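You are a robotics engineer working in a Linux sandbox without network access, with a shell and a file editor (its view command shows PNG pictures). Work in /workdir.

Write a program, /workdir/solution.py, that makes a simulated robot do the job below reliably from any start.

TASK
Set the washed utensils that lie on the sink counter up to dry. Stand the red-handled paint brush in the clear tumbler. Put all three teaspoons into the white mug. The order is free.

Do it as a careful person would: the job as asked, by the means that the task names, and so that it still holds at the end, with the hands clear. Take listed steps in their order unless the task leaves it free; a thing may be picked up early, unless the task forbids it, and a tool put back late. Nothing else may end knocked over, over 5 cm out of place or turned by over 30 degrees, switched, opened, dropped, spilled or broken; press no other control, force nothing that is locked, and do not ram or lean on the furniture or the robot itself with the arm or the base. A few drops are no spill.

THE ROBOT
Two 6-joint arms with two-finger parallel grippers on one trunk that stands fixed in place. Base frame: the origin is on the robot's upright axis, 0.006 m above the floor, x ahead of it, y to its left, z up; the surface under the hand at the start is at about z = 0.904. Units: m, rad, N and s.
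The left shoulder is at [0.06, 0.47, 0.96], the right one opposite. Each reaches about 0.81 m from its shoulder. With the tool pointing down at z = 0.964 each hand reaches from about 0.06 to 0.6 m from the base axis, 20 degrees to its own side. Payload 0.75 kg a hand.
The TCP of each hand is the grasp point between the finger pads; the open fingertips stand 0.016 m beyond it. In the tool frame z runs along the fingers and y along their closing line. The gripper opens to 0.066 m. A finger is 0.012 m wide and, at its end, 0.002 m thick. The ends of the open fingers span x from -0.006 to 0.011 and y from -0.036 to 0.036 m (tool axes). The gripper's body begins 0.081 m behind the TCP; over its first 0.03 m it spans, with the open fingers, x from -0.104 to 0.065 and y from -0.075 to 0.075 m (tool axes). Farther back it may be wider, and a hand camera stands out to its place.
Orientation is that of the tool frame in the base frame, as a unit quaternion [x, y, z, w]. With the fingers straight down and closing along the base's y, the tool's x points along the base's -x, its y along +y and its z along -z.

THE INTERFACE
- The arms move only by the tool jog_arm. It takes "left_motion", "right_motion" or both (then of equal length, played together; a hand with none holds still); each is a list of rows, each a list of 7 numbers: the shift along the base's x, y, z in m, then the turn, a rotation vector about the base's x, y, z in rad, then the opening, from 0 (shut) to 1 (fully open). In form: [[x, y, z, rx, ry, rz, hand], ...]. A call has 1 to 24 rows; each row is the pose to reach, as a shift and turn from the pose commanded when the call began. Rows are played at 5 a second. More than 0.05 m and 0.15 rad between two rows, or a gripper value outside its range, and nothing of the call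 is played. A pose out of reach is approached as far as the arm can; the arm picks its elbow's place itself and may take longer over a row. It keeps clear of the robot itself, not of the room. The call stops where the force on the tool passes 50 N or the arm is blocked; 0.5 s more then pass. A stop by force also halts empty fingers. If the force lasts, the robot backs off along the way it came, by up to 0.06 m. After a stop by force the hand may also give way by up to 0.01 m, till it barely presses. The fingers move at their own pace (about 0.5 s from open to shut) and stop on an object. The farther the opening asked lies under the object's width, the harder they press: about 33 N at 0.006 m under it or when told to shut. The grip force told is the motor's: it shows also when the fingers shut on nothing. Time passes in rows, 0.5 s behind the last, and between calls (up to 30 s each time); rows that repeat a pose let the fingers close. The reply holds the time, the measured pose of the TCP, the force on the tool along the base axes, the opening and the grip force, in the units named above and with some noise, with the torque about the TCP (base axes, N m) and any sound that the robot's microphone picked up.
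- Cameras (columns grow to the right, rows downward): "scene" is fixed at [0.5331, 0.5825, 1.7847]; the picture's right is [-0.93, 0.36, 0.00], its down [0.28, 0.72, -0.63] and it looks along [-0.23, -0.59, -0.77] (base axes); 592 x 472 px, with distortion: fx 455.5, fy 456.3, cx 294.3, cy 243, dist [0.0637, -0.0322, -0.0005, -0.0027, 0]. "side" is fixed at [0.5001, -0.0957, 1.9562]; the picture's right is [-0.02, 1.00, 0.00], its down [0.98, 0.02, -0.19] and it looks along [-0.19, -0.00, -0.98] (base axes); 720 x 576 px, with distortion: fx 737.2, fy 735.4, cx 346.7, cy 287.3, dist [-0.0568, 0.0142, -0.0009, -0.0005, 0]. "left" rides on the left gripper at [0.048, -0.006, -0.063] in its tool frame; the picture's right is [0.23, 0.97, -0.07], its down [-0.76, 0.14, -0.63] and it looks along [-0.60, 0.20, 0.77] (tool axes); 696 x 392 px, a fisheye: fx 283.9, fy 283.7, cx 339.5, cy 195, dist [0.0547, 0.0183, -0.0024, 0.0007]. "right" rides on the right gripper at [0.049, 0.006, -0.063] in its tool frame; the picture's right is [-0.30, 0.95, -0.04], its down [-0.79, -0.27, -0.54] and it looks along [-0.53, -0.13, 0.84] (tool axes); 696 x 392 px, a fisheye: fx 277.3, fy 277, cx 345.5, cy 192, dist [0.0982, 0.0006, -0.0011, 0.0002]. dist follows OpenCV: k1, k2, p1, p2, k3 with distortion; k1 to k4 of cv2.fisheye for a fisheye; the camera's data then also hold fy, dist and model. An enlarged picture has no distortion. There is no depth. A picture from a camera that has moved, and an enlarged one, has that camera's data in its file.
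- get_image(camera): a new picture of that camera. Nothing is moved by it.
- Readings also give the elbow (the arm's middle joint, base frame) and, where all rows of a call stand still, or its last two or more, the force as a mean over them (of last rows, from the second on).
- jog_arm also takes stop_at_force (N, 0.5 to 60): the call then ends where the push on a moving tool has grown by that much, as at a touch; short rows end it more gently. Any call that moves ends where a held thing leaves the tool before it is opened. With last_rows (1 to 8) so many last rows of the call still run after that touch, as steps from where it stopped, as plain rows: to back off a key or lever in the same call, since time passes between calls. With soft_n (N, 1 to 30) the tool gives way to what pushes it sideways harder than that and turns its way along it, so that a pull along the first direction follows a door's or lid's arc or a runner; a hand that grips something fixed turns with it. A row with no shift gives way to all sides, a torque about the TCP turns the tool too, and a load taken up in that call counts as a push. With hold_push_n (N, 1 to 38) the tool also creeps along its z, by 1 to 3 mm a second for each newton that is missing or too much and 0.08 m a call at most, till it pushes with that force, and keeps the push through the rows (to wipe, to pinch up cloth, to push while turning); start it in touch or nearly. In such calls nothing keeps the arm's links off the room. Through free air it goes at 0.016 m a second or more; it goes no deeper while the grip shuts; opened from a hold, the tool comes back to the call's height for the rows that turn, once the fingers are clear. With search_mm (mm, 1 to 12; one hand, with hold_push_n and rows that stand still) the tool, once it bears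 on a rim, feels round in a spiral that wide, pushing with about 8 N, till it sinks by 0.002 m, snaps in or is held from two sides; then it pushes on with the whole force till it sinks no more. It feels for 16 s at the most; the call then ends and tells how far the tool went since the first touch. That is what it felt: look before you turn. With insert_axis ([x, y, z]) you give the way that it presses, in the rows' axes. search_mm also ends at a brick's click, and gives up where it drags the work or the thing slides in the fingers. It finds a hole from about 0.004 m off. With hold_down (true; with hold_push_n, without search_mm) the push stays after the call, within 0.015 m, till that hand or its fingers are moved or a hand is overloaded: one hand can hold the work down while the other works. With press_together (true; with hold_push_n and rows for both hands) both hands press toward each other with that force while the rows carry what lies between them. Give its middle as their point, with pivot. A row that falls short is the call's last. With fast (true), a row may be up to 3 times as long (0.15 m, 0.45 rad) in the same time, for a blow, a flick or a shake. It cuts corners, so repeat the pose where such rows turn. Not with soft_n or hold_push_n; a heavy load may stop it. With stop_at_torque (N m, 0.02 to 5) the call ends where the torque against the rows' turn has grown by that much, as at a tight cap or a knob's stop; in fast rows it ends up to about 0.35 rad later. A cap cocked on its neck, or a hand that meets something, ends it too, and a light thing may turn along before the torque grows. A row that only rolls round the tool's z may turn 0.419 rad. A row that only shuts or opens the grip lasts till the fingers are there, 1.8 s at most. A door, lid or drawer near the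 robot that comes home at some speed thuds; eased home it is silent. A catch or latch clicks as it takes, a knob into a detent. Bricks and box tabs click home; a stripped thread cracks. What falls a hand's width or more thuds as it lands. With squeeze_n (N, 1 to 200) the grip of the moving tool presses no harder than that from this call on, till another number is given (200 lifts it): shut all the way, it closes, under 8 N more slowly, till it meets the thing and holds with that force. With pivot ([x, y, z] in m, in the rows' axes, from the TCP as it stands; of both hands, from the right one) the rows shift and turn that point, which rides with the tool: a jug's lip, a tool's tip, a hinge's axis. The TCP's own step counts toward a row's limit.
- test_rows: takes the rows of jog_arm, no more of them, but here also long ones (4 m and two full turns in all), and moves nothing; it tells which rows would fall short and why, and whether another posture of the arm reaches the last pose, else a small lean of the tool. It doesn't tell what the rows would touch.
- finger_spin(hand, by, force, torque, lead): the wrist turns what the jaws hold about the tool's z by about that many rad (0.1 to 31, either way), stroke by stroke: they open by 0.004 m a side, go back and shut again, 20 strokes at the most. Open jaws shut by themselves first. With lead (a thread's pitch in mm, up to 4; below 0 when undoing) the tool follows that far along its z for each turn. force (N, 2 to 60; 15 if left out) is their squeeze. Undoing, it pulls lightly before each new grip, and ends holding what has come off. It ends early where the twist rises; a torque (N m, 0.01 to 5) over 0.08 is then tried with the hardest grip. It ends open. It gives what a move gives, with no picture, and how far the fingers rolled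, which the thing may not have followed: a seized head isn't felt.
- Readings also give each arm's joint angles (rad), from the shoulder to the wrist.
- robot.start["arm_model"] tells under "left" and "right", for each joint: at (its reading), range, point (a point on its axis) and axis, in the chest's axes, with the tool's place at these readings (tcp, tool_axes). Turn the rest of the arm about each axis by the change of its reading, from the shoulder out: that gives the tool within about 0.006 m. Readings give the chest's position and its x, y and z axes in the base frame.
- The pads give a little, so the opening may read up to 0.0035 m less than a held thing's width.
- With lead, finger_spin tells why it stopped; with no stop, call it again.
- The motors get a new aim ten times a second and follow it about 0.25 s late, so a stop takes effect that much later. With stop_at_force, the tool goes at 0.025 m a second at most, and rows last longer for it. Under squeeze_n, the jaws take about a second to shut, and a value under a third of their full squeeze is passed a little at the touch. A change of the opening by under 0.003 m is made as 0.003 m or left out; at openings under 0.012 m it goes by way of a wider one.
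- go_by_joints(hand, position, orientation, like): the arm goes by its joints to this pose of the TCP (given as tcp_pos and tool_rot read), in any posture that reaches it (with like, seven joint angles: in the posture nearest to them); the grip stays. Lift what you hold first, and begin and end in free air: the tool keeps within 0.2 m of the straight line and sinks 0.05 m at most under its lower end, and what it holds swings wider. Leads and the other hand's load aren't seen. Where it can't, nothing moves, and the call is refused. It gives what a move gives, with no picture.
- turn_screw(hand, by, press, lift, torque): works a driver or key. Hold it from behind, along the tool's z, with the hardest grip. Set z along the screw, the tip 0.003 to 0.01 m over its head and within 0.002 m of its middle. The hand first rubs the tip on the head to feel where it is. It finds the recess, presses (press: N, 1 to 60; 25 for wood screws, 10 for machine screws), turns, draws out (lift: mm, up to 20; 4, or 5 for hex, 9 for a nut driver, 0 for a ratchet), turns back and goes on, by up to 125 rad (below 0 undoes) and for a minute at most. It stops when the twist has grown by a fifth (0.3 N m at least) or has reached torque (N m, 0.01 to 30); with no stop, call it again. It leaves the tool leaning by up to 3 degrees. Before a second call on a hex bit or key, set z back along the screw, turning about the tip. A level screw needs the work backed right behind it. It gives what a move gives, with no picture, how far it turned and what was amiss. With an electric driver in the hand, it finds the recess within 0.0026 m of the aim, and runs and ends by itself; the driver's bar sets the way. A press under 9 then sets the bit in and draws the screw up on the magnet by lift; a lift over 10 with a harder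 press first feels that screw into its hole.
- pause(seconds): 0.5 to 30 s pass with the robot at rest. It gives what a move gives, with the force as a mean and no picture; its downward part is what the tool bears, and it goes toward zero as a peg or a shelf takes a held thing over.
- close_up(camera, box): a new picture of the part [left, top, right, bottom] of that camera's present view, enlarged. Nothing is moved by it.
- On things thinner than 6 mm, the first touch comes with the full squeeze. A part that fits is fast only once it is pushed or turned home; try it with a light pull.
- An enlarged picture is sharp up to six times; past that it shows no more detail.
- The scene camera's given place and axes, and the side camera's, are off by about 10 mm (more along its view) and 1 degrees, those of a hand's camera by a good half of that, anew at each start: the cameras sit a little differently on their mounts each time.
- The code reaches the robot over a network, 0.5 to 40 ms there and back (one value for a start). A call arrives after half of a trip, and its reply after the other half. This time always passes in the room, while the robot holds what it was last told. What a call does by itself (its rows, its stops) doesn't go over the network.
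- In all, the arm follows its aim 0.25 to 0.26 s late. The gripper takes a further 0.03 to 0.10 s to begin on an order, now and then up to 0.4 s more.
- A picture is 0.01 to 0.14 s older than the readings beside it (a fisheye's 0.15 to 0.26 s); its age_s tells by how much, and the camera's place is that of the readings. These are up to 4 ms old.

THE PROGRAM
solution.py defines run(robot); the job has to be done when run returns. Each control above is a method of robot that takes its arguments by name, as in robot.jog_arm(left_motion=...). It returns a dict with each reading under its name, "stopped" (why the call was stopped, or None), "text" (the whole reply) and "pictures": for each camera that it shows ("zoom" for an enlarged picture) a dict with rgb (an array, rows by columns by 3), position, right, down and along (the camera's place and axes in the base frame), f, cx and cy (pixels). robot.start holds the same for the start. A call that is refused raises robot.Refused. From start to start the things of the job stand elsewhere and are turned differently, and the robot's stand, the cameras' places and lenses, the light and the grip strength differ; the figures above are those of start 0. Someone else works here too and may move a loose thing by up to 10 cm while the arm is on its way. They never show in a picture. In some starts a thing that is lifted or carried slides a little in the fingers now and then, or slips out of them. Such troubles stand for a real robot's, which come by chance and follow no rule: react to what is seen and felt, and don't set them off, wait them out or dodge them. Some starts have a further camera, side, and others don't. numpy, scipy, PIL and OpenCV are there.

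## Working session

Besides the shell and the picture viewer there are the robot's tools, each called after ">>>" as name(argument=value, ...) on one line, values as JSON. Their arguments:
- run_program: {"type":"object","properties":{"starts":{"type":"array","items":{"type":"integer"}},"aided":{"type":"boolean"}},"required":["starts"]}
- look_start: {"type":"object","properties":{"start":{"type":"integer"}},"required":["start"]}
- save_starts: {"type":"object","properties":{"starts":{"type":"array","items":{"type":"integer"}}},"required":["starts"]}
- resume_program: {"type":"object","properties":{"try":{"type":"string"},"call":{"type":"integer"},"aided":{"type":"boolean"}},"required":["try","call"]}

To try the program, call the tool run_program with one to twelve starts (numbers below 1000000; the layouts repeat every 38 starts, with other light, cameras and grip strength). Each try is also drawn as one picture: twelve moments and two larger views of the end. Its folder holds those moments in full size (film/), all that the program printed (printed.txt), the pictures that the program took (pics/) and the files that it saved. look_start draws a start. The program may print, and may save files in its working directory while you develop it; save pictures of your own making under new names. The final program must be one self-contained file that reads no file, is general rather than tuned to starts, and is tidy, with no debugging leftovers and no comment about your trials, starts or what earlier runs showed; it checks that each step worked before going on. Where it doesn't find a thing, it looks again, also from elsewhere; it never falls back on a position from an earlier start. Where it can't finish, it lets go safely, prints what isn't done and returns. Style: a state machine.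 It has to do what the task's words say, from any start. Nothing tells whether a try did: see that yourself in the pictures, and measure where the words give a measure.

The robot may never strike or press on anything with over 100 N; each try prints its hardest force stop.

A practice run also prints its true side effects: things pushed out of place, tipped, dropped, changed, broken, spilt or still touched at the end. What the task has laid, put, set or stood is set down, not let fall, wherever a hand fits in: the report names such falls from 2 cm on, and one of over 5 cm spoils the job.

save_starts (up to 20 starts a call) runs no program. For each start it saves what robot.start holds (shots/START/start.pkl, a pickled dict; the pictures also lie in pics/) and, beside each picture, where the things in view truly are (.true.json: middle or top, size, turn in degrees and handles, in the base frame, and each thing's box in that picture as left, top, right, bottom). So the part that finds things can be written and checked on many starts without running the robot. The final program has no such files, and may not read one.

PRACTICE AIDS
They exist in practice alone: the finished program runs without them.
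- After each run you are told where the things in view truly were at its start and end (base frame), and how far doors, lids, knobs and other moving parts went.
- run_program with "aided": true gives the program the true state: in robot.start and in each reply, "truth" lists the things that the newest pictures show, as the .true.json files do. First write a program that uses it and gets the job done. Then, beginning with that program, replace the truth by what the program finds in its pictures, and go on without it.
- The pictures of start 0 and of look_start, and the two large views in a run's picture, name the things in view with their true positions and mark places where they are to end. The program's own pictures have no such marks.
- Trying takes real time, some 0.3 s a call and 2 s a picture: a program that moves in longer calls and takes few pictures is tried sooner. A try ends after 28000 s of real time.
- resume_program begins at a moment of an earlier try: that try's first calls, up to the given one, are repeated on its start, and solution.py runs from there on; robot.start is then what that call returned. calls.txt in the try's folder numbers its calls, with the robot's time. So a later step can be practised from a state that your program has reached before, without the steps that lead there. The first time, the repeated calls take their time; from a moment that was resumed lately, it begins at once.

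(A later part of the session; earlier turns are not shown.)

```bash
cd /workdir; ls; ls dev runs; cat dev/base0.py
```

```text
dev
pics
runs
shots
solution.py
start0
tab.py
tab.txt
tab2.py
dev:
an1.py
an2.py
an3.py
an4.py
an5.py
an6.py
an7.py
an8.py
an9.py
base0.py
collect1.py
collect2.py
reg0.py
t.py

runs:
003_start0
004_start0
004_start1
004_start3
004_start5
005_start2
005_start7
006_start2
006_start7
import cv2
import numpy as np
from scipy import ndimage, optimize
from scipy.spatial.transform import Rotation

UP = np.array([0.0, 0.0, 1.0])

def frame(position, axes):
    position, axes = np.asarray(position, float), np.asarray(axes, float)
    pose = np.zeros(np.broadcast_shapes(position.shape[:-1], axes.shape[:-2]) + (4, 4))
    pose[..., :3, :3], pose[..., :3, 3], pose[..., 3, 3] = axes, position, 1.0
    return pose

def turn(axis, angle):
    angle = np.asarray(angle, float)
    k = "xyz".index(axis)
    i, j = (k + 1) % 3, (k + 2) % 3
    axes = np.zeros(angle.shape + (3, 3))
    axes[..., k, k] = 1.0
    axes[..., i, i] = axes[..., j, j] = np.cos(angle)
    axes[..., j, i], axes[..., i, j] = np.sin(angle), -np.sin(angle)
    return axes

def step(six):
    six = np.asarray(six, float)
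    return frame(six[..., :3], Rotation.from_rotvec(six[..., 3:]).as_matrix())

def unstep(pose):
    return np.concatenate([pose[..., :3, 3], Rotation.from_matrix(pose[..., :3, :3]).as_rotvec()], -1)

def place(pose, points):
    return np.asarray(points) @ np.swapaxes(pose[..., :3, :3], -1, -2) + (pose[..., None, :3, 3] if np.ndim(points) > 1 else pose[..., :3, 3])

def unit(v):
    return v / np.linalg.norm(v, axis=-1, keepdims=True)

class Arm:
    def __init__(self, start, side):
        model = start["arm_model"][side]
        points = np.array(model["point"])
        upper, fore = points[3] - points[1], points[5] - points[3]
        self.shoulder = np.array(start["chest position"]) + points[1]
        self.upper, self.fore = np.linalg.norm(upper), np.linalg.norm(fore)
        self.hand = np.linalg.norm(np.array(model["tcp"]) - points[5])
        limits = np.array(model["range"])
        self.low = np.array([-2.5, -1.2, 0.3, limits[4, 0] + 0.5, 0.25, limits[6, 0] + 0.15])
        self.high = np.array([2.5, 1.35, 2.6, limits[4, 1] - 0.5, limits[5, 1] - 0.08, limits[6, 1] - 0.15])

    def links(self, q):
        heading = turn("z", q[..., 0])
        elbow = self.shoulder + self.upper * (heading @ turn("y", q[..., 1]))[..., 2]
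        forearm = heading @ turn("y", q[..., 1] + q[..., 2])
        wrist = elbow + self.fore * forearm[..., 2]
        axes = forearm @ turn("z", q[..., 3]) @ turn("y", q[..., 4]) @ turn("z", q[..., 5])
        return elbow, wrist, frame(wrist + self.hand * axes[..., 2], axes)

    def tool(self, q):
        return self.links(q)[2]

    def joints(self, tool):
        wrist = tool[..., :3, 3] - self.hand * tool[..., :3, 2] - self.shoulder
        span = np.linalg.norm(wrist, axis=-1)
        heading = np.arctan2(wrist[..., 1], wrist[..., 0])
        bend = np.arccos(np.clip((span**2 - self.upper**2 - self.fore**2) / (2 * self.upper * self.fore), -1, 1))
        lean = np.arccos(wrist[..., 2] / span) - np.arctan2(self.fore * np.sin(bend), self.upper + self.fore * np.cos(bend))
        rest = np.swapaxes(turn("z", heading) @ turn("y", lean + bend), -1, -2) @ tool[..., :3, :3]
        return np.stack([heading, lean, bend, np.arctan2(rest[..., 1, 2], rest[..., 0, 2]),
                         np.arccos(np.clip(rest[..., 2, 2], -1, 1)), np.arctan2(rest[..., 2, 1], -rest[..., 2, 0])], -1)

    def slack(self, q):
        return np.minimum(q - self.low, self.high - q).min(-1)
```

```bash
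cd /workdir; cat dev/reg0.py; cat dev/collect1.py
```

```text
from base0 import *
import pickle,time
np.set_printoptions(precision=3,suppress=True,linewidth=200)
def blur(im,s): return cv2.GaussianBlur(im,(0,0),s)

class Grid:
    def __init__(self, centre, half, cell):
        self.cell=cell; self.n=int(round(2*half/cell)); self.origin=np.asarray(centre,float)[:2]-half
    def cells(self,xy): return (np.asarray(xy)[...,:2]-self.origin)/self.cell
    def places(self,c): return self.origin+np.asarray(c)*self.cell

class View:
    def __init__(self,p):
        self.rgb=p['rgb']; self.lens=np.array([[p['f'],0,p['cx']],[0,p['f'],p['cy']],[0,0,1]])
        self.told=frame(p['position'],Rotation.from_matrix(np.array([p['right'],p['down'],p['along']]).T).as_matrix())
        self.pose=self.told.copy()
        self.grey=cv2.cvtColor(self.rgb,cv2.COLOR_RGB2GRAY).astype(np.float32)
        self.clear=np.ones(self.grey.shape,np.float32)
    def project(self,pts):
        c=(pts-self.pose[:3,3])@self.pose[:3,:3]@self.lens.T
        return c[...,:2]/np.maximum(c[...,2:],1e-6)
    def rays(self,px):
        return unit(np.concatenate([px,np.ones_like(px[...,:1])],-1)@np.linalg.inv(self.lens).T)
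    def flat(self,im,grid,z=0.0):
        M=np.array([[grid.cell,0,grid.origin[0]],[0,grid.cell,grid.origin[1]],[0,0,z]]); M[:,2]-=self.pose[:3,3]
        return cv2.warpPerspective(im,self.lens@self.pose[:3,:3].T@M,(grid.n,grid.n),flags=cv2.INTER_LINEAR|cv2.WARP_INVERSE_MAP)
    def seen(self,grid,z=0.0):
        h,w=self.grey.shape
        d=(self.rays(np.stack(np.meshgrid(np.arange(0,w,4.),np.arange(0,h,4.)),-1))@self.pose[2,:3])<-0.3
        return self.flat(self.clear*cv2.resize(d.astype(np.float32),(w,h)),grid,z)>0.99
    def pattern(self,grid):
        m=self.seen(grid).astype(np.float32); g=self.flat(self.grey,grid)*m; mm=0.001/grid.cell
        low=blur(g,4*mm)/(blur(m,4*mm)+1e-6)
        b=(blur(g,1*mm)/(blur(m,1*mm)+1e-6)-low)*m
        return np.clip(b/np.sqrt(blur(b*b,6*mm)/(blur(m,6*mm)+1e-6)+2.0),-2.5,2.5)
    def sights(self,xy):
        return unit((np.c_[xy,np.zeros(len(xy))]-self.pose[:3,3])@self.pose[:3,:3])

def match(a,b,half,reach,most,least):
    """patches of a found in b"""
    n=a.shape[0]; k=2*half+1
    ok=(cv2.blur(a*a,(k,k))>0.45)&(cv2.blur(b*b,(k,k))>0.2)
    e=half+reach; ok[:e]=ok[-e:]=False; ok[:,:e]=ok[:,-e:]=False
    gap=max(int(np.sqrt(ok.sum()/most)),half//2+1)
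    out=[]
    for r,c in np.argwhere(ok[::gap,::gap])*gap:
        s=cv2.matchTemplate(b[r-e:r+e+1,c-e:c+e+1],a[r-half:r+half+1,c-half:c+half+1],cv2.TM_CCOEFF_NORMED)
        _,top,_,(u,v)=cv2.minMaxLoc(s)
        if top>least and 0<u<2*reach and 0<v<2*reach:
            du=(s[v,u+1]-s[v,u-1])/(2*(2*top-s[v,u+1]-s[v,u-1])+1e-9); dv=(s[v+1,u]-s[v-1,u])/(2*(2*top-s[v+1,u]-s[v-1,u])+1e-9)
            out.append([c,r,c+u+du-reach,r+v+dv-reach,top])
    out=np.array(out).reshape(-1,5)
    return out[:,:2],out[:,2:4],out[:,4]

def hits(pose,rays):
    d=np.einsum('...ij,...j->...i',pose[...,:3,:3],rays)
    return pose[...,:2,3]-d[...,:2]*(pose[...,2,3]/d[...,2])[...,None]

def locate(view,grid,ref,verbose=False):
    for stage in range(3):
        pat=view.pattern(grid)
        if stage==0:
            a,b,s=match(pat[::2,::2].copy(),ref[::2,::2].copy(),10,35,200,0.45); a,b=a*2,b*2
        else: a,b,s=match(pat,ref,14,6,150,0.6)
        if len(a)<8: return False
        H,inl=cv2.findHomography(a,b,cv2.RANSAC,4.0 if stage==0 else 1.5)
        inl=inl.ravel()>0
        if inl.sum()<8: return False
        rays=view.sights(grid.places(a[inl])); tgt=grid.places(b[inl]); P=view.pose
        f=lambda x: np.r_[(hits(P@step(x),rays)-tgt).ravel()/0.001,x/[.02,.02,.02,.1,.1,.1]]
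        r=optimize.least_squares(f,np.zeros(6),loss='soft_l1')
        view.pose=P@step(r.x)
        if verbose: print(f' {inl.sum()}/{len(a)} ncc{np.median(s[inl]):.2f} rms{np.sqrt(np.mean(r.fun[:-6]**2)):.2f}',end='')
    if verbose: print()
    return True

def load(path):
    log=pickle.load(open(path,'rb')); s=log[0][1]; th=s['truth']
    z0=[t for t in th if 'brush' in t['name']][0]['foot_top_z'][0]
    c=np.mean([t['centre'] for t in th if any(n in t['name'] for n in ['spoon','mug','brush','tumbler'])],0)
    views=[]
    for tag,d in log[1:]:
        v=View(d['pic']); v.tag=tag; v.cam=d['cam']; v.d=d; v.pose[2,3]-=z0
        if 'read' in d: v.read=frame(d['read'][v.cam+'_tcp_pos'],Rotation.from_quat(d['read'][v.cam+'_tool_rot']).as_matrix())
        views.append(v)
    return s,z0,c,views

def bundle(views,grid,z0):
    pats=[v.pattern(grid) for v in views]
    names={}; idx=[names.setdefault(v.cam if v.cam in('scene','side') else id(v),len(names)) for v in views]
    I,J,A,B=[],[],[],[]
    for i in range(len(views)):
        for j in range(i):
            if idx[i]==idx[j]: continue
            a,b,s=match(pats[i],pats[j],14,4,40,0.7)
            if len(a)==0: continue
            I+=[idx[i]]*len(a);J+=[idx[j]]*len(a);A.append(views[i].sights(grid.places(a)));B.append(views[j].sights(grid.places(b)))
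    I,J,A,B=np.array(I),np.array(J),np.vstack(A),np.vstack(B)
    n=len(names); P=np.array([views[idx.index(k)].pose for k in range(n)]); T=np.array([views[idx.index(k)].told for k in range(n)]); T[:,2,3]-=z0
    fixed=np.array([views[idx.index(k)].cam in('scene','side') for k in range(n)])
    sig=np.where(fixed[:,None],[.01,.01,.02,.017,.017,.017],[.008,.008,.008,.08,.08,.08])
    def f(x):
        Q=P@step(x.reshape(n,6))
        scale=Q[:,2,3].sum()/P[:,2,3].sum()
        return np.r_[((hits(Q[I],A)-hits(Q[J],B))/0.0005/scale).ravel(),(unstep(np.linalg.inv(T)@Q)/sig).ravel()]
    r=optimize.least_squares(f,np.zeros(6*n),loss='soft_l1',max_nfev=8,x_scale='jac')
    Q=P@step(r.x.reshape(n,6))
    for v,k in zip(views,idx): v.pose=Q[k].copy()
    print('bundle',len(I),'median mm',np.median(np.abs(r.fun[:2*len(I)]))*0.5)

if __name__=='__main__':
  import sys
  for run in sys.argv[1:]:
    s,z0,c,views=load(f'../runs/{run}/log.pkl')
    grid=Grid(c,0.42,0.001); t0=time.time()
    views=[v for i,v in enumerate(views)]
    acc=views[4].pattern(grid); cnt=(acc!=0).astype(np.float32)
    good=[views[4]]
    for v in views[9:]:
        ok=locate(v,grid,acc/np.sqrt(np.maximum(cnt,1)),len(sys.argv)==2)
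        if ok:
            p=v.pattern(grid); acc+=p; cnt+=p!=0; good.append(v)
        else: print('FAILED',v.tag)
        v.ok=ok
    print(time.time()-t0)
    bundle(good,grid,z0); bundle(good,grid,z0); print(time.time()-t0)
    for i in range(4): views[i].pose=views[4].pose; views[5+i].pose=views[9].pose
    pickle.dump([(v.pose,getattr(v,'ok',True)) for v in views],open(f'../runs/{run}/poses.pkl','wb'))
import pickle, time
def run(robot):
    s=robot.start; log=[('start',s)]
    th=s['truth']
    pts=np.array([t['centre'] for t in th if any(n in t['name'] for n in ['spoon','mug','brush','tumbler'])])
    z0=[t for t in th if 'brush' in t['name']][0]['foot_top_z'][0]
    c=pts.mean(0); side='left' if c[1]>0.2 else 'right'
    arm=Arm(s,side)
    def read(r): return frame(r[side+'_tcp_pos'],Rotation.from_quat(r[side+'_tool_rot']).as_matrix())
    st={'cmd':read(s),'r':s}
    print(arm.joints(st['cmd']),s[side+'_joint angles'])
    def move(T,g=1.0):
        q0,q1=arm.joints(st['cmd']),arm.joints(T)
        n=int(np.abs(q1-q0).sum()/0.1+np.linalg.norm(T[:3,3]-st['cmd'][:3,3])/0.08)+1
        P=list(arm.tool(np.linspace(q0,q1,n+1)[1:]))+[T]*2
        while P:
            part,P=P[:24],P[24:]
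            C=st['cmd']
            rows=[[*map(float,p[:3,3]-C[:3,3]),*map(float,Rotation.from_matrix(p[:3,:3]@C[:3,:3].T).as_rotvec()),g] for p in part]
            r=robot.jog_arm(**{side+'_motion':rows}); st['cmd']=part[-1]; st['r']=r
            if r['stopped'] or 'reach' in r['text']: print(r['text'])
        print('err',np.round(unstep(np.linalg.inv(T)@read(r))*[1e3,1e3,1e3,57,57,57],1))
    hp=s['pictures'][side]
    def shot(tag,half=0.8,low=0.2):
        box=[int(hp['cx']-half*hp['f']),0,int(hp['cx']+half*hp['f']),int(hp['cy']+low*hp['f'])]
        r=robot.close_up(camera=side,box=box); p=r['pictures']['zoom']
        log.append((tag,dict(pic=p,cam=side,read={k:v for k,v in st['r'].items() if k.startswith(side)},truth=r.get('truth'))))
        print(tag,p['f'],p['cx'],p['cy'])
    for cam in ('scene','side'):
        if cam not in s['pictures']: continue
        p=s['pictures'][cam]; R=np.array([p['right'],p['down'],p['along']]); H,W=p['rgb'].shape[:2]
        a=np.linspace(0,6.28,16)
        X=(np.c_[c[0]+0.36*np.cos(a),c[1]+0.36*np.sin(a),a*0+0.93]-p['position'])@R.T
        uv=X[:,:2]/X[:,2:]*p['f']+[p['cx'],p['cy']]
        lo=np.clip(uv.min(0),0,[W,H]); hi=np.clip(uv.max(0),0,[W,H]); mid=(lo+hi)/2
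        for b in ([lo[0],lo[1],mid[0],mid[1]],[mid[0],lo[1],hi[0],mid[1]],[lo[0],mid[1],mid[0],hi[1]],[mid[0],mid[1],hi[0],hi[1]],[*lo,*hi]):
            r=robot.close_up(camera=cam,box=[int(v) for v in b]); log.append((cam,dict(pic=r['pictures']['zoom'],cam=cam)))
    shot('look')
    cont=np.array([t['centre'] for t in th if any(n in t['name'] for n in ['mug','tumbler'])])
    yaw=0.0 if side=='right' else 0.75
    fw=np.array([np.cos(yaw),np.sin(yaw),0]); lf=np.array([-fw[1],fw[0],0])
    def lookpose(target,yaw,h,mint=0):
        for tilt in np.radians(np.arange(mint,60,5)):
            rad=unit((target-arm.shoulder)*[1,1,0])
            R=Rotation.from_rotvec(np.cross(-UP,rad)*tilt).as_matrix()@turn('z',yaw)@turn('y',np.pi)
            gaze=R@unit(np.array([-0.15,0,1]))
            cam=target-gaze*h/-gaze[2]
            T=frame(cam-R@[0.049,0,-0.063],R)
            if arm.slack(arm.joints(T))>0: return T
    c[2]=z0
    for a,b in [(-0.09,-0.12),(-0.09,0),(-0.09,0.14),(0.0,0.16),(0.0,0.0),(0,-0.13),(0.11,-0.12),(0.11,0),(0.11,0.13)]:
        T=lookpose(c+a*fw+b*lf,yaw,0.24,20 if a>0.05 else 0)
        if T is None: print('no pose');continue
        move(T); shot('look')
    T=lookpose(c-0.05*fw,yaw,0.24)
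    for g in (1.0,0.6,0.3,0.0):
        move(T,g); shot('finger',0.75,0.62)
    rng=np.random.default_rng(0); n=0
    while n<10:
        p=c+fw*rng.uniform(-0.12,0.0)+lf*rng.uniform(-0.08,0.1)+UP*rng.uniform(0.14,0.18)
        az=rng.uniform(-np.pi,np.pi); tilt=rng.uniform(0,0.9)
        R=Rotation.from_rotvec(np.array([np.cos(az),np.sin(az),0])*tilt).as_matrix()@turn('z',rng.uniform(-np.pi,np.pi))@turn('y',np.pi)
        T=frame(p,R); q=arm.joints(T)
        gaze=R@unit(np.array([-0.15,0,1])); hit=p+gaze*(z0-p[2])/gaze[2]
        if arm.slack(q)<0.05 or R[:,2]@fw<-0.2 or np.linalg.norm(hit-c)>0.2: continue
        path=arm.tool(np.linspace(arm.joints(st['cmd']),q,20))
        if path[:,2,3].min()<z0+0.13: continue
        move(T); shot('tilt'); n+=1
    pickle.dump(log,open('log.pkl','wb'))
```

```bash
cd /workdir; cat dev/an2.py; cat dev/an3.py; cat dev/an5.py; cat dev/an6.py; cat tab2.py
```

```text
from reg0 import *
import sys
def loadp(run):
    s,z0,c,views=load(f'../runs/{run}/log.pkl')
    for v,(p,ok) in zip(views,pickle.load(open(f'../runs/{run}/poses.pkl','rb'))): v.pose=p; v.ok=ok
    return s,z0,c,views
if __name__=='__main__':
  for run in sys.argv[1:]:
    s,z0,c,views=loadp(run); hv=[v for v in views[10:] if v.ok]; arm=Arm(s,hv[0].cam)
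    R=np.array([v.read for v in hv]); C=np.array([v.pose for v in hv]); C[:,2,3]+=z0
    X0=np.linalg.inv(R)@np.array([v.told for v in hv]); print(run,'mount spread',unstep(X0).std(0)*[1e3,1e3,1e3,57,57,57]); 
    X0=step(np.median(unstep(X0),0)); R=np.array([v.told for v in hv])@np.linalg.inv(X0)
    q=arm.joints(R)
    if run.endswith('5'): print(np.c_[unstep(np.linalg.inv(R)@C@np.linalg.inv(X0))*[1e3,1e3,1e3,57,57,57],q].round(1))
    def torque(q):
        el,wr,T=arm.links(q); com=wr+0.1*T[:,:3,2]
        Hd=turn('z',q[:,0]); F=Hd@turn('y',q[:,1]+q[:,2]); W=F@turn('z',q[:,3])
        g=-UP
        def t(ax,pt,ms): return sum(m*np.einsum('ij,ij->i',ax,np.cross(p-pt,g)) for m,p in ms)
        h=[(0.8,com-0.01*T[:,:3,0])]; f=[(0.7,(el+wr)/2)]; u=[(0.8,0.3*arm.shoulder+0.7*el)]
        return 9.8*np.stack([0*q[:,0],t(Hd[:,:,1],arm.shoulder,h+f+u),t(Hd[:,:,1],el,h+f),t(F[:,:,2],wr,h),t(W[:,:,1],wr,h),t(T[:,:3,2],wr,h)],-1)
    tq=torque(q)
    for name,use in (('X',[0,0,0]),('X+off',[1,0,0]),('X+off+sag',[1,1,0]),('X+off+sag+lash',[1,1,1])):
        def f(x):
            Cs=C.copy(); Cs[:,:3,3]=(C[:,:3,3]-[c[0],c[1],z0])*(1+x[4])+[c[0],c[1],z0]
            G=frame(c,np.eye(3))@step([x[0],x[1],x[2],0,0,x[3]])@frame(-c,np.eye(3))
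            P=G@arm.tool(q+use[0]*x[11:17]+use[1]*x[17:23]*tq+use[2]*x[23:29]*np.tanh(tq/0.05))@step(x[5:11])@X0
            return np.r_[(unstep(np.linalg.inv(P)@Cs)/[.001,.001,.001,.005,.005,.005]).ravel(),x[5:8]/0.005,x[8:]/0.05]
        r=optimize.least_squares(f,np.zeros(29)); e=r.fun[:6*len(q)].reshape(-1,6)*[1,1,1,.286,.286,.286]
        print(name,'rms',np.sqrt((e**2).mean(0)).round(2),'G',r.x[:5],'X',r.x[5:11])
        if use[0]: print('      off',r.x[11:17],'sag',r.x[17:23],'lash',r.x[23:29])
from an2 import *
def calib(run):
    s,z0,c,views=loadp(run); hv=[v for v in views[10:] if v.ok]; arm=Arm(s,hv[0].cam)
    R=np.array([v.read for v in hv]); C=np.array([v.pose for v in hv])
    X0=step(np.median(unstep(np.linalg.inv(R)@np.array([v.told for v in hv])),0)); R=np.array([v.told for v in hv])@np.linalg.inv(X0)
    q=arm.joints(R)
    def fix(C,x):
        Cs=C.copy(); Cs[...,:3,3]*=1+x[4]
        return step([x[0],x[1],0,0,0,x[3]])@Cs
    def f(x):
        P=step([0,0,-z0-x[2],0,0,0])@arm.tool(q+x[11:17])@step(x[5:11])@X0
        return np.r_[(unstep(np.linalg.inv(P)@fix(C,x))/[.0004,.0004,.0004,.001,.001,.001]).ravel(),x[5:8]/0.006,x[8:11]/0.007,x[11:17]/[.001,.005,.005,.05,.05,.05]]
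    x=optimize.least_squares(f,np.zeros(17)).x
    for v in views: v.pose=fix(v.pose,x)
    print(run,'dz',x[2].round(4),'X',x[5:11].round(4),'off',x[11:])
    return s,z0,c,views,step(x[5:11])@X0,X0
if __name__=='__main__':
    s,z0,c,views,X,X0=calib('004_start0')
    for r in ('004_start1','004_start3','004_start5'): calib(r)
    fv=[v for v in views if v.tag=='finger']
    ims=[]
    for v in (fv[0],fv[2]):
        im=(255*(v.rgb[...,::-1]/255.)**0.5).astype(np.uint8); im=cv2.resize(im,None,fx=2,fy=2,interpolation=cv2.INTER_CUBIC)
        v.pose=X; w=v.d['read']['right_opening']/2
        for sg in (-1,1):
            for x in (-0.006,0,0.006,0.011):
                p=v.project(np.array([x,sg*w,0.016]))*2+0.5; cv2.circle(im,tuple(int(a) for a in p),2,(0,0,255) if x else (0,255,0),-1)
        ims.append(im[500:])
    cv2.imwrite('/tmp/a.jpg',np.vstack(ims))
from an3 import *
rows=[]
for r in ('004_start0','004_start5'):
    s,z0,c,views,X,X0=calib(r); g=Grid(c,0.33,0.001)
    vs=[v for v in views[:20] ]
    P=np.array([v.pattern(g) for v in vs]); M=np.array([v.seen(g) for v in vs])
    ref=P.sum(0)
    W=[]
    for p,m in zip(P,M):
        o=ref-p
        W.append(m*blur(p*o,5)/np.sqrt(blur(p*p,5)*blur(o*o,5)+1e-3))
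    W=np.array(W)
    I=np.array([v.flat(v.rgb,g) for v in vs]).astype(np.float32)
    w=np.array([blur(np.clip(x,0,1)**4,15)*m for x,m in zip(W,M)])**2+1e-6*M
    mean=(I*w[...,None]).sum(0)/(w.sum(0)[...,None]+1e-9)
    top=np.sort(W,0)[-2]
    rows.append(np.hstack([mean[...,::-1],np.dstack([np.clip(top,0,1)*255]*3),np.dstack([np.clip(W[15],0,1)*255]*3)]))
cv2.imwrite('/tmp/a.jpg',np.vstack(rows))
from an3 import *
def strip(v,cen,yaw,z,L,W,res):
    u,w=np.meshgrid(np.arange(-L,L,res),np.arange(-W,W,res))
    P=np.stack([cen[0]+u*np.cos(yaw)-w*np.sin(yaw),cen[1]+u*np.sin(yaw)+w*np.cos(yaw),u*0+z],-1)
    px=v.project(P).astype(np.float32)
    return cv2.remap(v.rgb,px[...,0],px[...,1],cv2.INTER_CUBIC)[...,::-1].copy()
def fingermask(v,X):
    if v.cam in('scene','side'): return
    P=v.pose; v.pose=X; w=v.d['read'][v.cam+'_opening']/2
    for sg in (-1,1):
        pts=np.array([[x,sg*(w+y),z] for x,y,z in [(-.003,-.001,.017),(.008,-.001,.017),(.008,.004,.017),(-.012,-.001,-.045),(.026,.024,-.045),(.03,-.001,-.045),(-.012,.024,-.045),(.03,.03,-.045)]])
        cv2.fillConvexPoly(v.clear,cv2.convexHull(np.clip(v.project(pts),-5000,5000).astype(np.int32)),0)
    v.pose=P
if __name__=='__main__':
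    S=np.array([-70,-68,-64,-56,-44,-30,-15,0,10,18,23,26,29,33,39,46,54,61,66,69,70.])
    Wd=np.array([1.5,3.5,4.5,4.7,4.7,4.4,3.8,3,2.5,2.4,2.6,4.5,8,11,13.5,14.5,13.5,10.5,7,3.5,1.5])
    Hh=np.array([2,2,2,3,4,6,8,10,11,11,10,9,9,9,9,9,9,9,9,9,9.])
    def outline(Wd,Hh):
        a=np.c_[S,Wd,Hh]; b=a[::-1]*[1,-1,1]; o=np.vstack([a,b,a[:1]])*1e-3
        t=np.linspace(0,len(o)-1,4*(len(o)-1)+1)
        return np.stack([np.interp(t,np.arange(len(o)),o[:,k]) for k in range(3)],-1)
    items=[]
    for r in ('004_start0','004_start5','004_start1'):
        s,z0,c,views,X,X0=calib(r)
        for v in views: fingermask(v,X); v.G=np.dstack(np.gradient(blur(v.grey,1.0))[::-1])*cv2.erode(v.clear,np.ones((5,5)))[...,None]
        for t in s['truth']:
            if t['name']=='teaspoon': items.append([views,np.array([*t['centre'][:2],np.radians(t['yaw'])]),np.zeros(3)])
    def sc(o,views,p):
        P=o@turn('z',p[2]).T+[p[0],p[1],0]; tot=0; wt=np.linalg.norm(np.diff(o,axis=0),axis=1)
        for v in views:
            px=v.project(P).astype(np.float32); t=unit(np.diff(px,axis=0)+1e-9); m=(px[1:]+px[:-1])/2
            g=np.stack([ndimage.map_coordinates(v.G[...,k],m[:,::-1].T,order=1) for k in (0,1)],-1)
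            tot=tot+wt*np.abs(g[:,0]*t[:,1]-g[:,1]*t[:,0])
        return tot
    for it in range(3):
        o=outline(Wd,Hh)
        for I in items:
            cands=[I[2]] if it else [np.array([a,b,0]) for a in np.arange(-12,13,2.) for b in np.arange(-12,13,3.)]
            f=lambda x:-sc(o,I[0],I[1]+x*[1e-3,1e-3,.01]).sum()
            x=min(cands,key=f); I[2]=optimize.minimize(f,x,method='Nelder-Mead',options=dict(initial_simplex=x+np.vstack([np.zeros(3),np.eye(3)*1.5]),xatol=0.05,fatol=0.1)).x
        print(np.array([I[2] for I in items]).round(1).tolist())
        for k in range(len(S)):
            best=None
            for dw,dh in [(0,0),(.3,0),(-.3,0),(0,.7),(0,-.7),(0,1.5),(0,-1.5),(.8,0),(-.8,0)]:
                w2,h2=Wd.copy(),Hh.copy(); w2[k]+=dw; h2[k]+=dh; o=outline(w2,h2)
                val=sum(sc(o,I[0],I[1]+I[2]*[1e-3,1e-3,.01]).sum() for I in items)
                if best is None or val>best[0]: best=(val,w2,h2)
            _,Wd,Hh=best
    print(np.c_[S,Wd,Hh].T.round(1))
    I=items[0]; p=I[1]+I[2]*[1e-3,1e-3,.01]; ims=[]
    for v in I[0]:
        im=strip(v,p,p[2],0.007,0.08,0.025,0.00025)
        if (im.sum(2)>0).mean()>0.9: ims.append(im)
    cv2.imwrite('/tmp/a.jpg',np.vstack([np.hstack(ims[i:i+3]) for i in range(0,min(12,len(ims)//3*3),3)]))
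import json,glob,pickle,numpy as np
def things(s):
    th={}
    for f in glob.glob(f'shots/{s}/pics/*.true.json'):
        for t in json.load(open(f))['things']:
            th[(t['name'],tuple(t['centre']))]=t
    return [th[k] for k in sorted(th)]
if __name__=='__main__':
  for s in range(40):
    d=pickle.load(open(f'shots/{s}/start.pkl','rb'))
    o=f"{s:2d} {'S' if 'side' in d['pictures'] else '-'} "
    for t in things(s):
        if any(n in t['name'] for n in ['spoon','mug','brush','tumbler']):
            o+=f"{t['name'].split()[-1][:2]}({t['centre'][0]:.2f},{t['centre'][1]:.2f},{t['yaw']:.0f}{'' if t['tilt']==0 else ' T%d'%t['tilt']}) "
            z=t['foot_top_z'][0]
    print(o,z)
```

```bash
cd /workdir; python3 tab2.py; ls shots/5/pics; python3 -c "
import cv2,numpy as np
ims=[cv2.resize(cv2.imread(f'shots/{s}/pics/000_side.png'),(480,384)) for s in (0,1,3,5,7,22,12,30,33)]
cv2.imwrite('/tmp/a.jpg',np.vstack([np.hstack(ims[i:i+3]) for i in (0,3,6)]))
"
```

```text
 0 S br(0.52,-0.15,51) te(0.31,-0.02,93) te(0.37,-0.11,-108) te(0.43,-0.10,-95) mu(0.42,0.07,128) tu(0.44,-0.30,165)  0.904
 1 S br(0.48,-0.16,103) te(0.51,-0.04,-75) te(0.59,-0.11,-82) te(0.69,-0.10,94) mu(0.57,0.10,26) tu(0.61,-0.30,-165)  0.915
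 2 S br(0.39,-0.11,-93) te(0.44,-0.12,-82) te(0.51,-0.12,-104) te(0.58,-0.10,-110) mu(0.51,-0.26,152) tu(0.47,0.00,-88)  0.91
 3 S br(0.42,0.54,-44) te(0.45,0.65,-58) te(0.45,0.74,115) te(0.54,0.70,-39) mu(0.64,0.49,-7) tu(0.31,0.72,27)  0.901
 4 S br(0.36,-0.04,-100) te(0.44,-0.06,-72) te(0.51,-0.10,-83) te(0.60,-0.18,100) mu(0.40,0.14,60) tu(0.42,-0.21,-5)  0.919
 5 S br(0.56,-0.12,-83) te(0.34,-0.20,-118) te(0.41,-0.13,-90) te(0.47,-0.14,-76) mu(0.42,0.03,78) tu(0.52,-0.28,-96)  0.909
 6 S br(0.29,-0.09,-85) te(0.39,-0.07,-95) te(0.44,-0.07,-82) te(0.49,-0.08,-79) mu(0.47,-0.24,34) tu(0.43,0.09,102)  0.916
 7 S br(0.69,-0.19,108) te(0.43,-0.13,108) te(0.53,-0.17,-67) te(0.60,-0.15,-91) mu(0.57,0.00,-94) tu(0.55,-0.36,-105)  0.914
 8 S br(0.40,-0.23,-91) te(0.49,-0.17,106) te(0.55,-0.19,-69) te(0.68,-0.27,97) mu(0.50,-0.35,-176) tu(0.47,0.00,-74)  0.911
 9 S br(0.42,-0.14,-93) te(0.47,-0.13,-93) te(0.54,-0.19,118) te(0.62,-0.14,-77) mu(0.49,0.05,-18) tu(0.52,-0.30,7)  0.904
10 S br(0.30,-0.20,82) te(0.36,-0.18,-87) te(0.47,-0.15,-84) te(0.54,-0.20,-78) mu(0.47,-0.02,-26) tu(0.43,-0.34,17)  0.916
11 S br(0.35,-0.19,-73) te(0.43,-0.09,91) te(0.51,-0.12,-87) te(0.57,-0.14,107) mu(0.43,0.08,-44) tu(0.54,-0.27,58)  0.904
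12 S br(0.36,-0.22,-90) te(0.43,-0.23,92) te(0.48,-0.19,-80) te(0.56,-0.21,81) mu(0.47,-0.37,-113) tu(0.51,0.03,47)  0.919
13 S br(0.49,-0.22,-86) te(0.35,-0.10,64) te(0.43,-0.21,-74) te(0.61,-0.26,-76) mu(0.41,-0.37,13) tu(0.51,-0.04,91)  0.919
14 S br(0.38,-0.15,89) te(0.45,-0.16,-84) te(0.51,-0.19,-85) te(0.57,-0.20,-100) mu(0.45,-0.32,-26) tu(0.49,-0.04,141)  0.913
15 S br(0.37,-0.19,105) te(0.45,-0.09,-66) te(0.52,-0.12,-84) te(0.59,-0.12,-107) mu(0.54,-0.26,-7) tu(0.51,0.07,76)  0.909
16 S br(0.35,-0.22,91) te(0.43,-0.18,-74) te(0.50,-0.22,-69) te(0.60,-0.15,86) mu(0.43,0.01,-172) tu(0.47,-0.33,-81)  0.916
17 S br(0.41,-0.14,-92) te(0.48,-0.10,-79) te(0.55,-0.15,-83) te(0.62,-0.18,-89) mu(0.41,-0.33,-161) tu(0.53,0.09,-127)  0.913
18 S br(0.31,-0.17,-88) te(0.42,-0.17,-74) te(0.48,-0.14,-79) te(0.57,-0.10,-110) mu(0.47,0.06,-152) tu(0.43,-0.33,112)  0.919
19 S br(0.40,-0.03,-94) te(0.49,-0.10,-95) te(0.57,-0.11,-92) te(0.61,-0.24,85) mu(0.54,0.05,36) tu(0.41,-0.29,-155)  0.919
20 S br(0.34,-0.16,-86) te(0.44,-0.10,-91) te(0.49,-0.14,-84) te(0.56,-0.15,-101) mu(0.46,-0.34,-22) tu(0.46,0.06,-69)  0.917
21 S br(0.40,-0.29,97) te(0.48,-0.11,108) te(0.56,-0.21,-95) te(0.65,-0.22,76) mu(0.57,-0.41,-55) tu(0.55,-0.07,-172)  0.903
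22 S br(0.48,-0.24,14) te(0.40,-0.40,71) te(0.55,-0.37,167) te(0.67,-0.29,-94) mu(0.52,-0.48,93) tu(0.41,-0.17,-173)  0.901
23 S br(0.38,0.02,-84) te(0.47,-0.08,-79) te(0.54,-0.07,-95) te(0.61,-0.16,-82) mu(0.50,-0.27,-108) tu(0.48,0.08,-93)  0.909
24 S br(0.41,-0.20,84) te(0.51,-0.14,48) te(0.57,-0.16,-110) te(0.64,-0.24,93) mu(0.49,-0.36,-157) tu(0.52,0.02,-72)  0.916
25 S br(0.44,-0.15,-78) te(0.34,-0.09,-101) te(0.52,-0.16,96) te(0.57,-0.24,-73) mu(0.46,-0.32,165) tu(0.53,0.00,-172)  0.917
26 S br(0.32,-0.14,-85) te(0.40,-0.13,-86) te(0.48,-0.13,-89) te(0.59,-0.17,104) mu(0.47,0.03,-26) tu(0.44,-0.29,100)  0.905
27 S br(0.42,-0.18,58) te(0.34,-0.14,-116) te(0.50,-0.21,-93) te(0.58,-0.15,-89) mu(0.43,-0.36,31) tu(0.51,-0.02,61)  0.9
28 S br(0.35,-0.23,-83) te(0.47,-0.17,-95) te(0.52,-0.17,-85) te(0.60,-0.16,-93) mu(0.49,0.01,-62) tu(0.50,-0.35,-13)  0.917
29 S br(0.32,-0.07,-110) te(0.41,-0.11,-77) te(0.49,-0.14,-103) te(0.54,-0.13,-80) mu(0.45,0.09,114) tu(0.50,-0.27,88)  0.92
30 S br(0.41,-0.12,82) te(0.47,-0.09,70) te(0.57,-0.18,-77) te(0.63,-0.18,-59) mu(0.57,0.06,48) tu(0.42,-0.36,179)  0.91
31 S br(0.56,-0.18,97) te(0.36,-0.13,-93) te(0.41,-0.14,86) te(0.49,-0.15,-83) mu(0.42,-0.32,-58) tu(0.50,0.00,80)  0.918
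32 S br(0.34,-0.14,-85) te(0.47,-0.17,-122) te(0.53,-0.20,-96) te(0.60,-0.17,94) mu(0.49,0.04,61) tu(0.51,-0.32,41)  0.912
33 S br(0.33,-0.14,84) te(0.40,-0.13,-76) te(0.46,-0.16,-73) te(0.51,-0.14,92) mu(0.44,-0.02,175) tu(0.47,-0.30,-96)  0.907
34 S br(0.35,-0.18,102) te(0.43,-0.19,98) te(0.50,-0.14,-93) te(0.58,-0.18,-68) mu(0.49,0.05,-148) tu(0.46,-0.32,145)  0.907
35 S br(0.59,-0.20,75) te(0.35,-0.07,-68) te(0.36,-0.26,-101) te(0.51,-0.17,92) mu(0.46,0.01,168) tu(0.49,-0.29,-5)  0.917
36 S br(0.47,-0.24,98) te(0.37,-0.25,81) te(0.53,-0.24,-79) te(0.59,-0.23,89) mu(0.41,-0.46,-99) tu(0.50,-0.08,-18)  0.913
37 S br(0.41,-0.10,-64) te(0.34,-0.17,-70) te(0.51,-0.10,-81) te(0.57,-0.14,57) mu(0.39,0.08,134) tu(0.46,-0.28,160)  0.903
38 S br(0.52,-0.15,51) te(0.31,-0.02,93) te(0.37,-0.11,-108) te(0.43,-0.10,-95) mu(0.42,0.07,128) tu(0.44,-0.30,165)  0.904
39 S br(0.48,-0.16,103) te(0.51,-0.04,-75) te(0.59,-0.11,-82) te(0.69,-0.10,94) mu(0.57,0.10,26) tu(0.61,-0.30,-165)  0.915
000_left.json
000_left.png
000_left.true.json
000_right.json
000_right.png
000_right.true.json
000_scene.json
000_scene.png
000_scene.true.json
000_side.json
000_side.png
000_side.true.json
```

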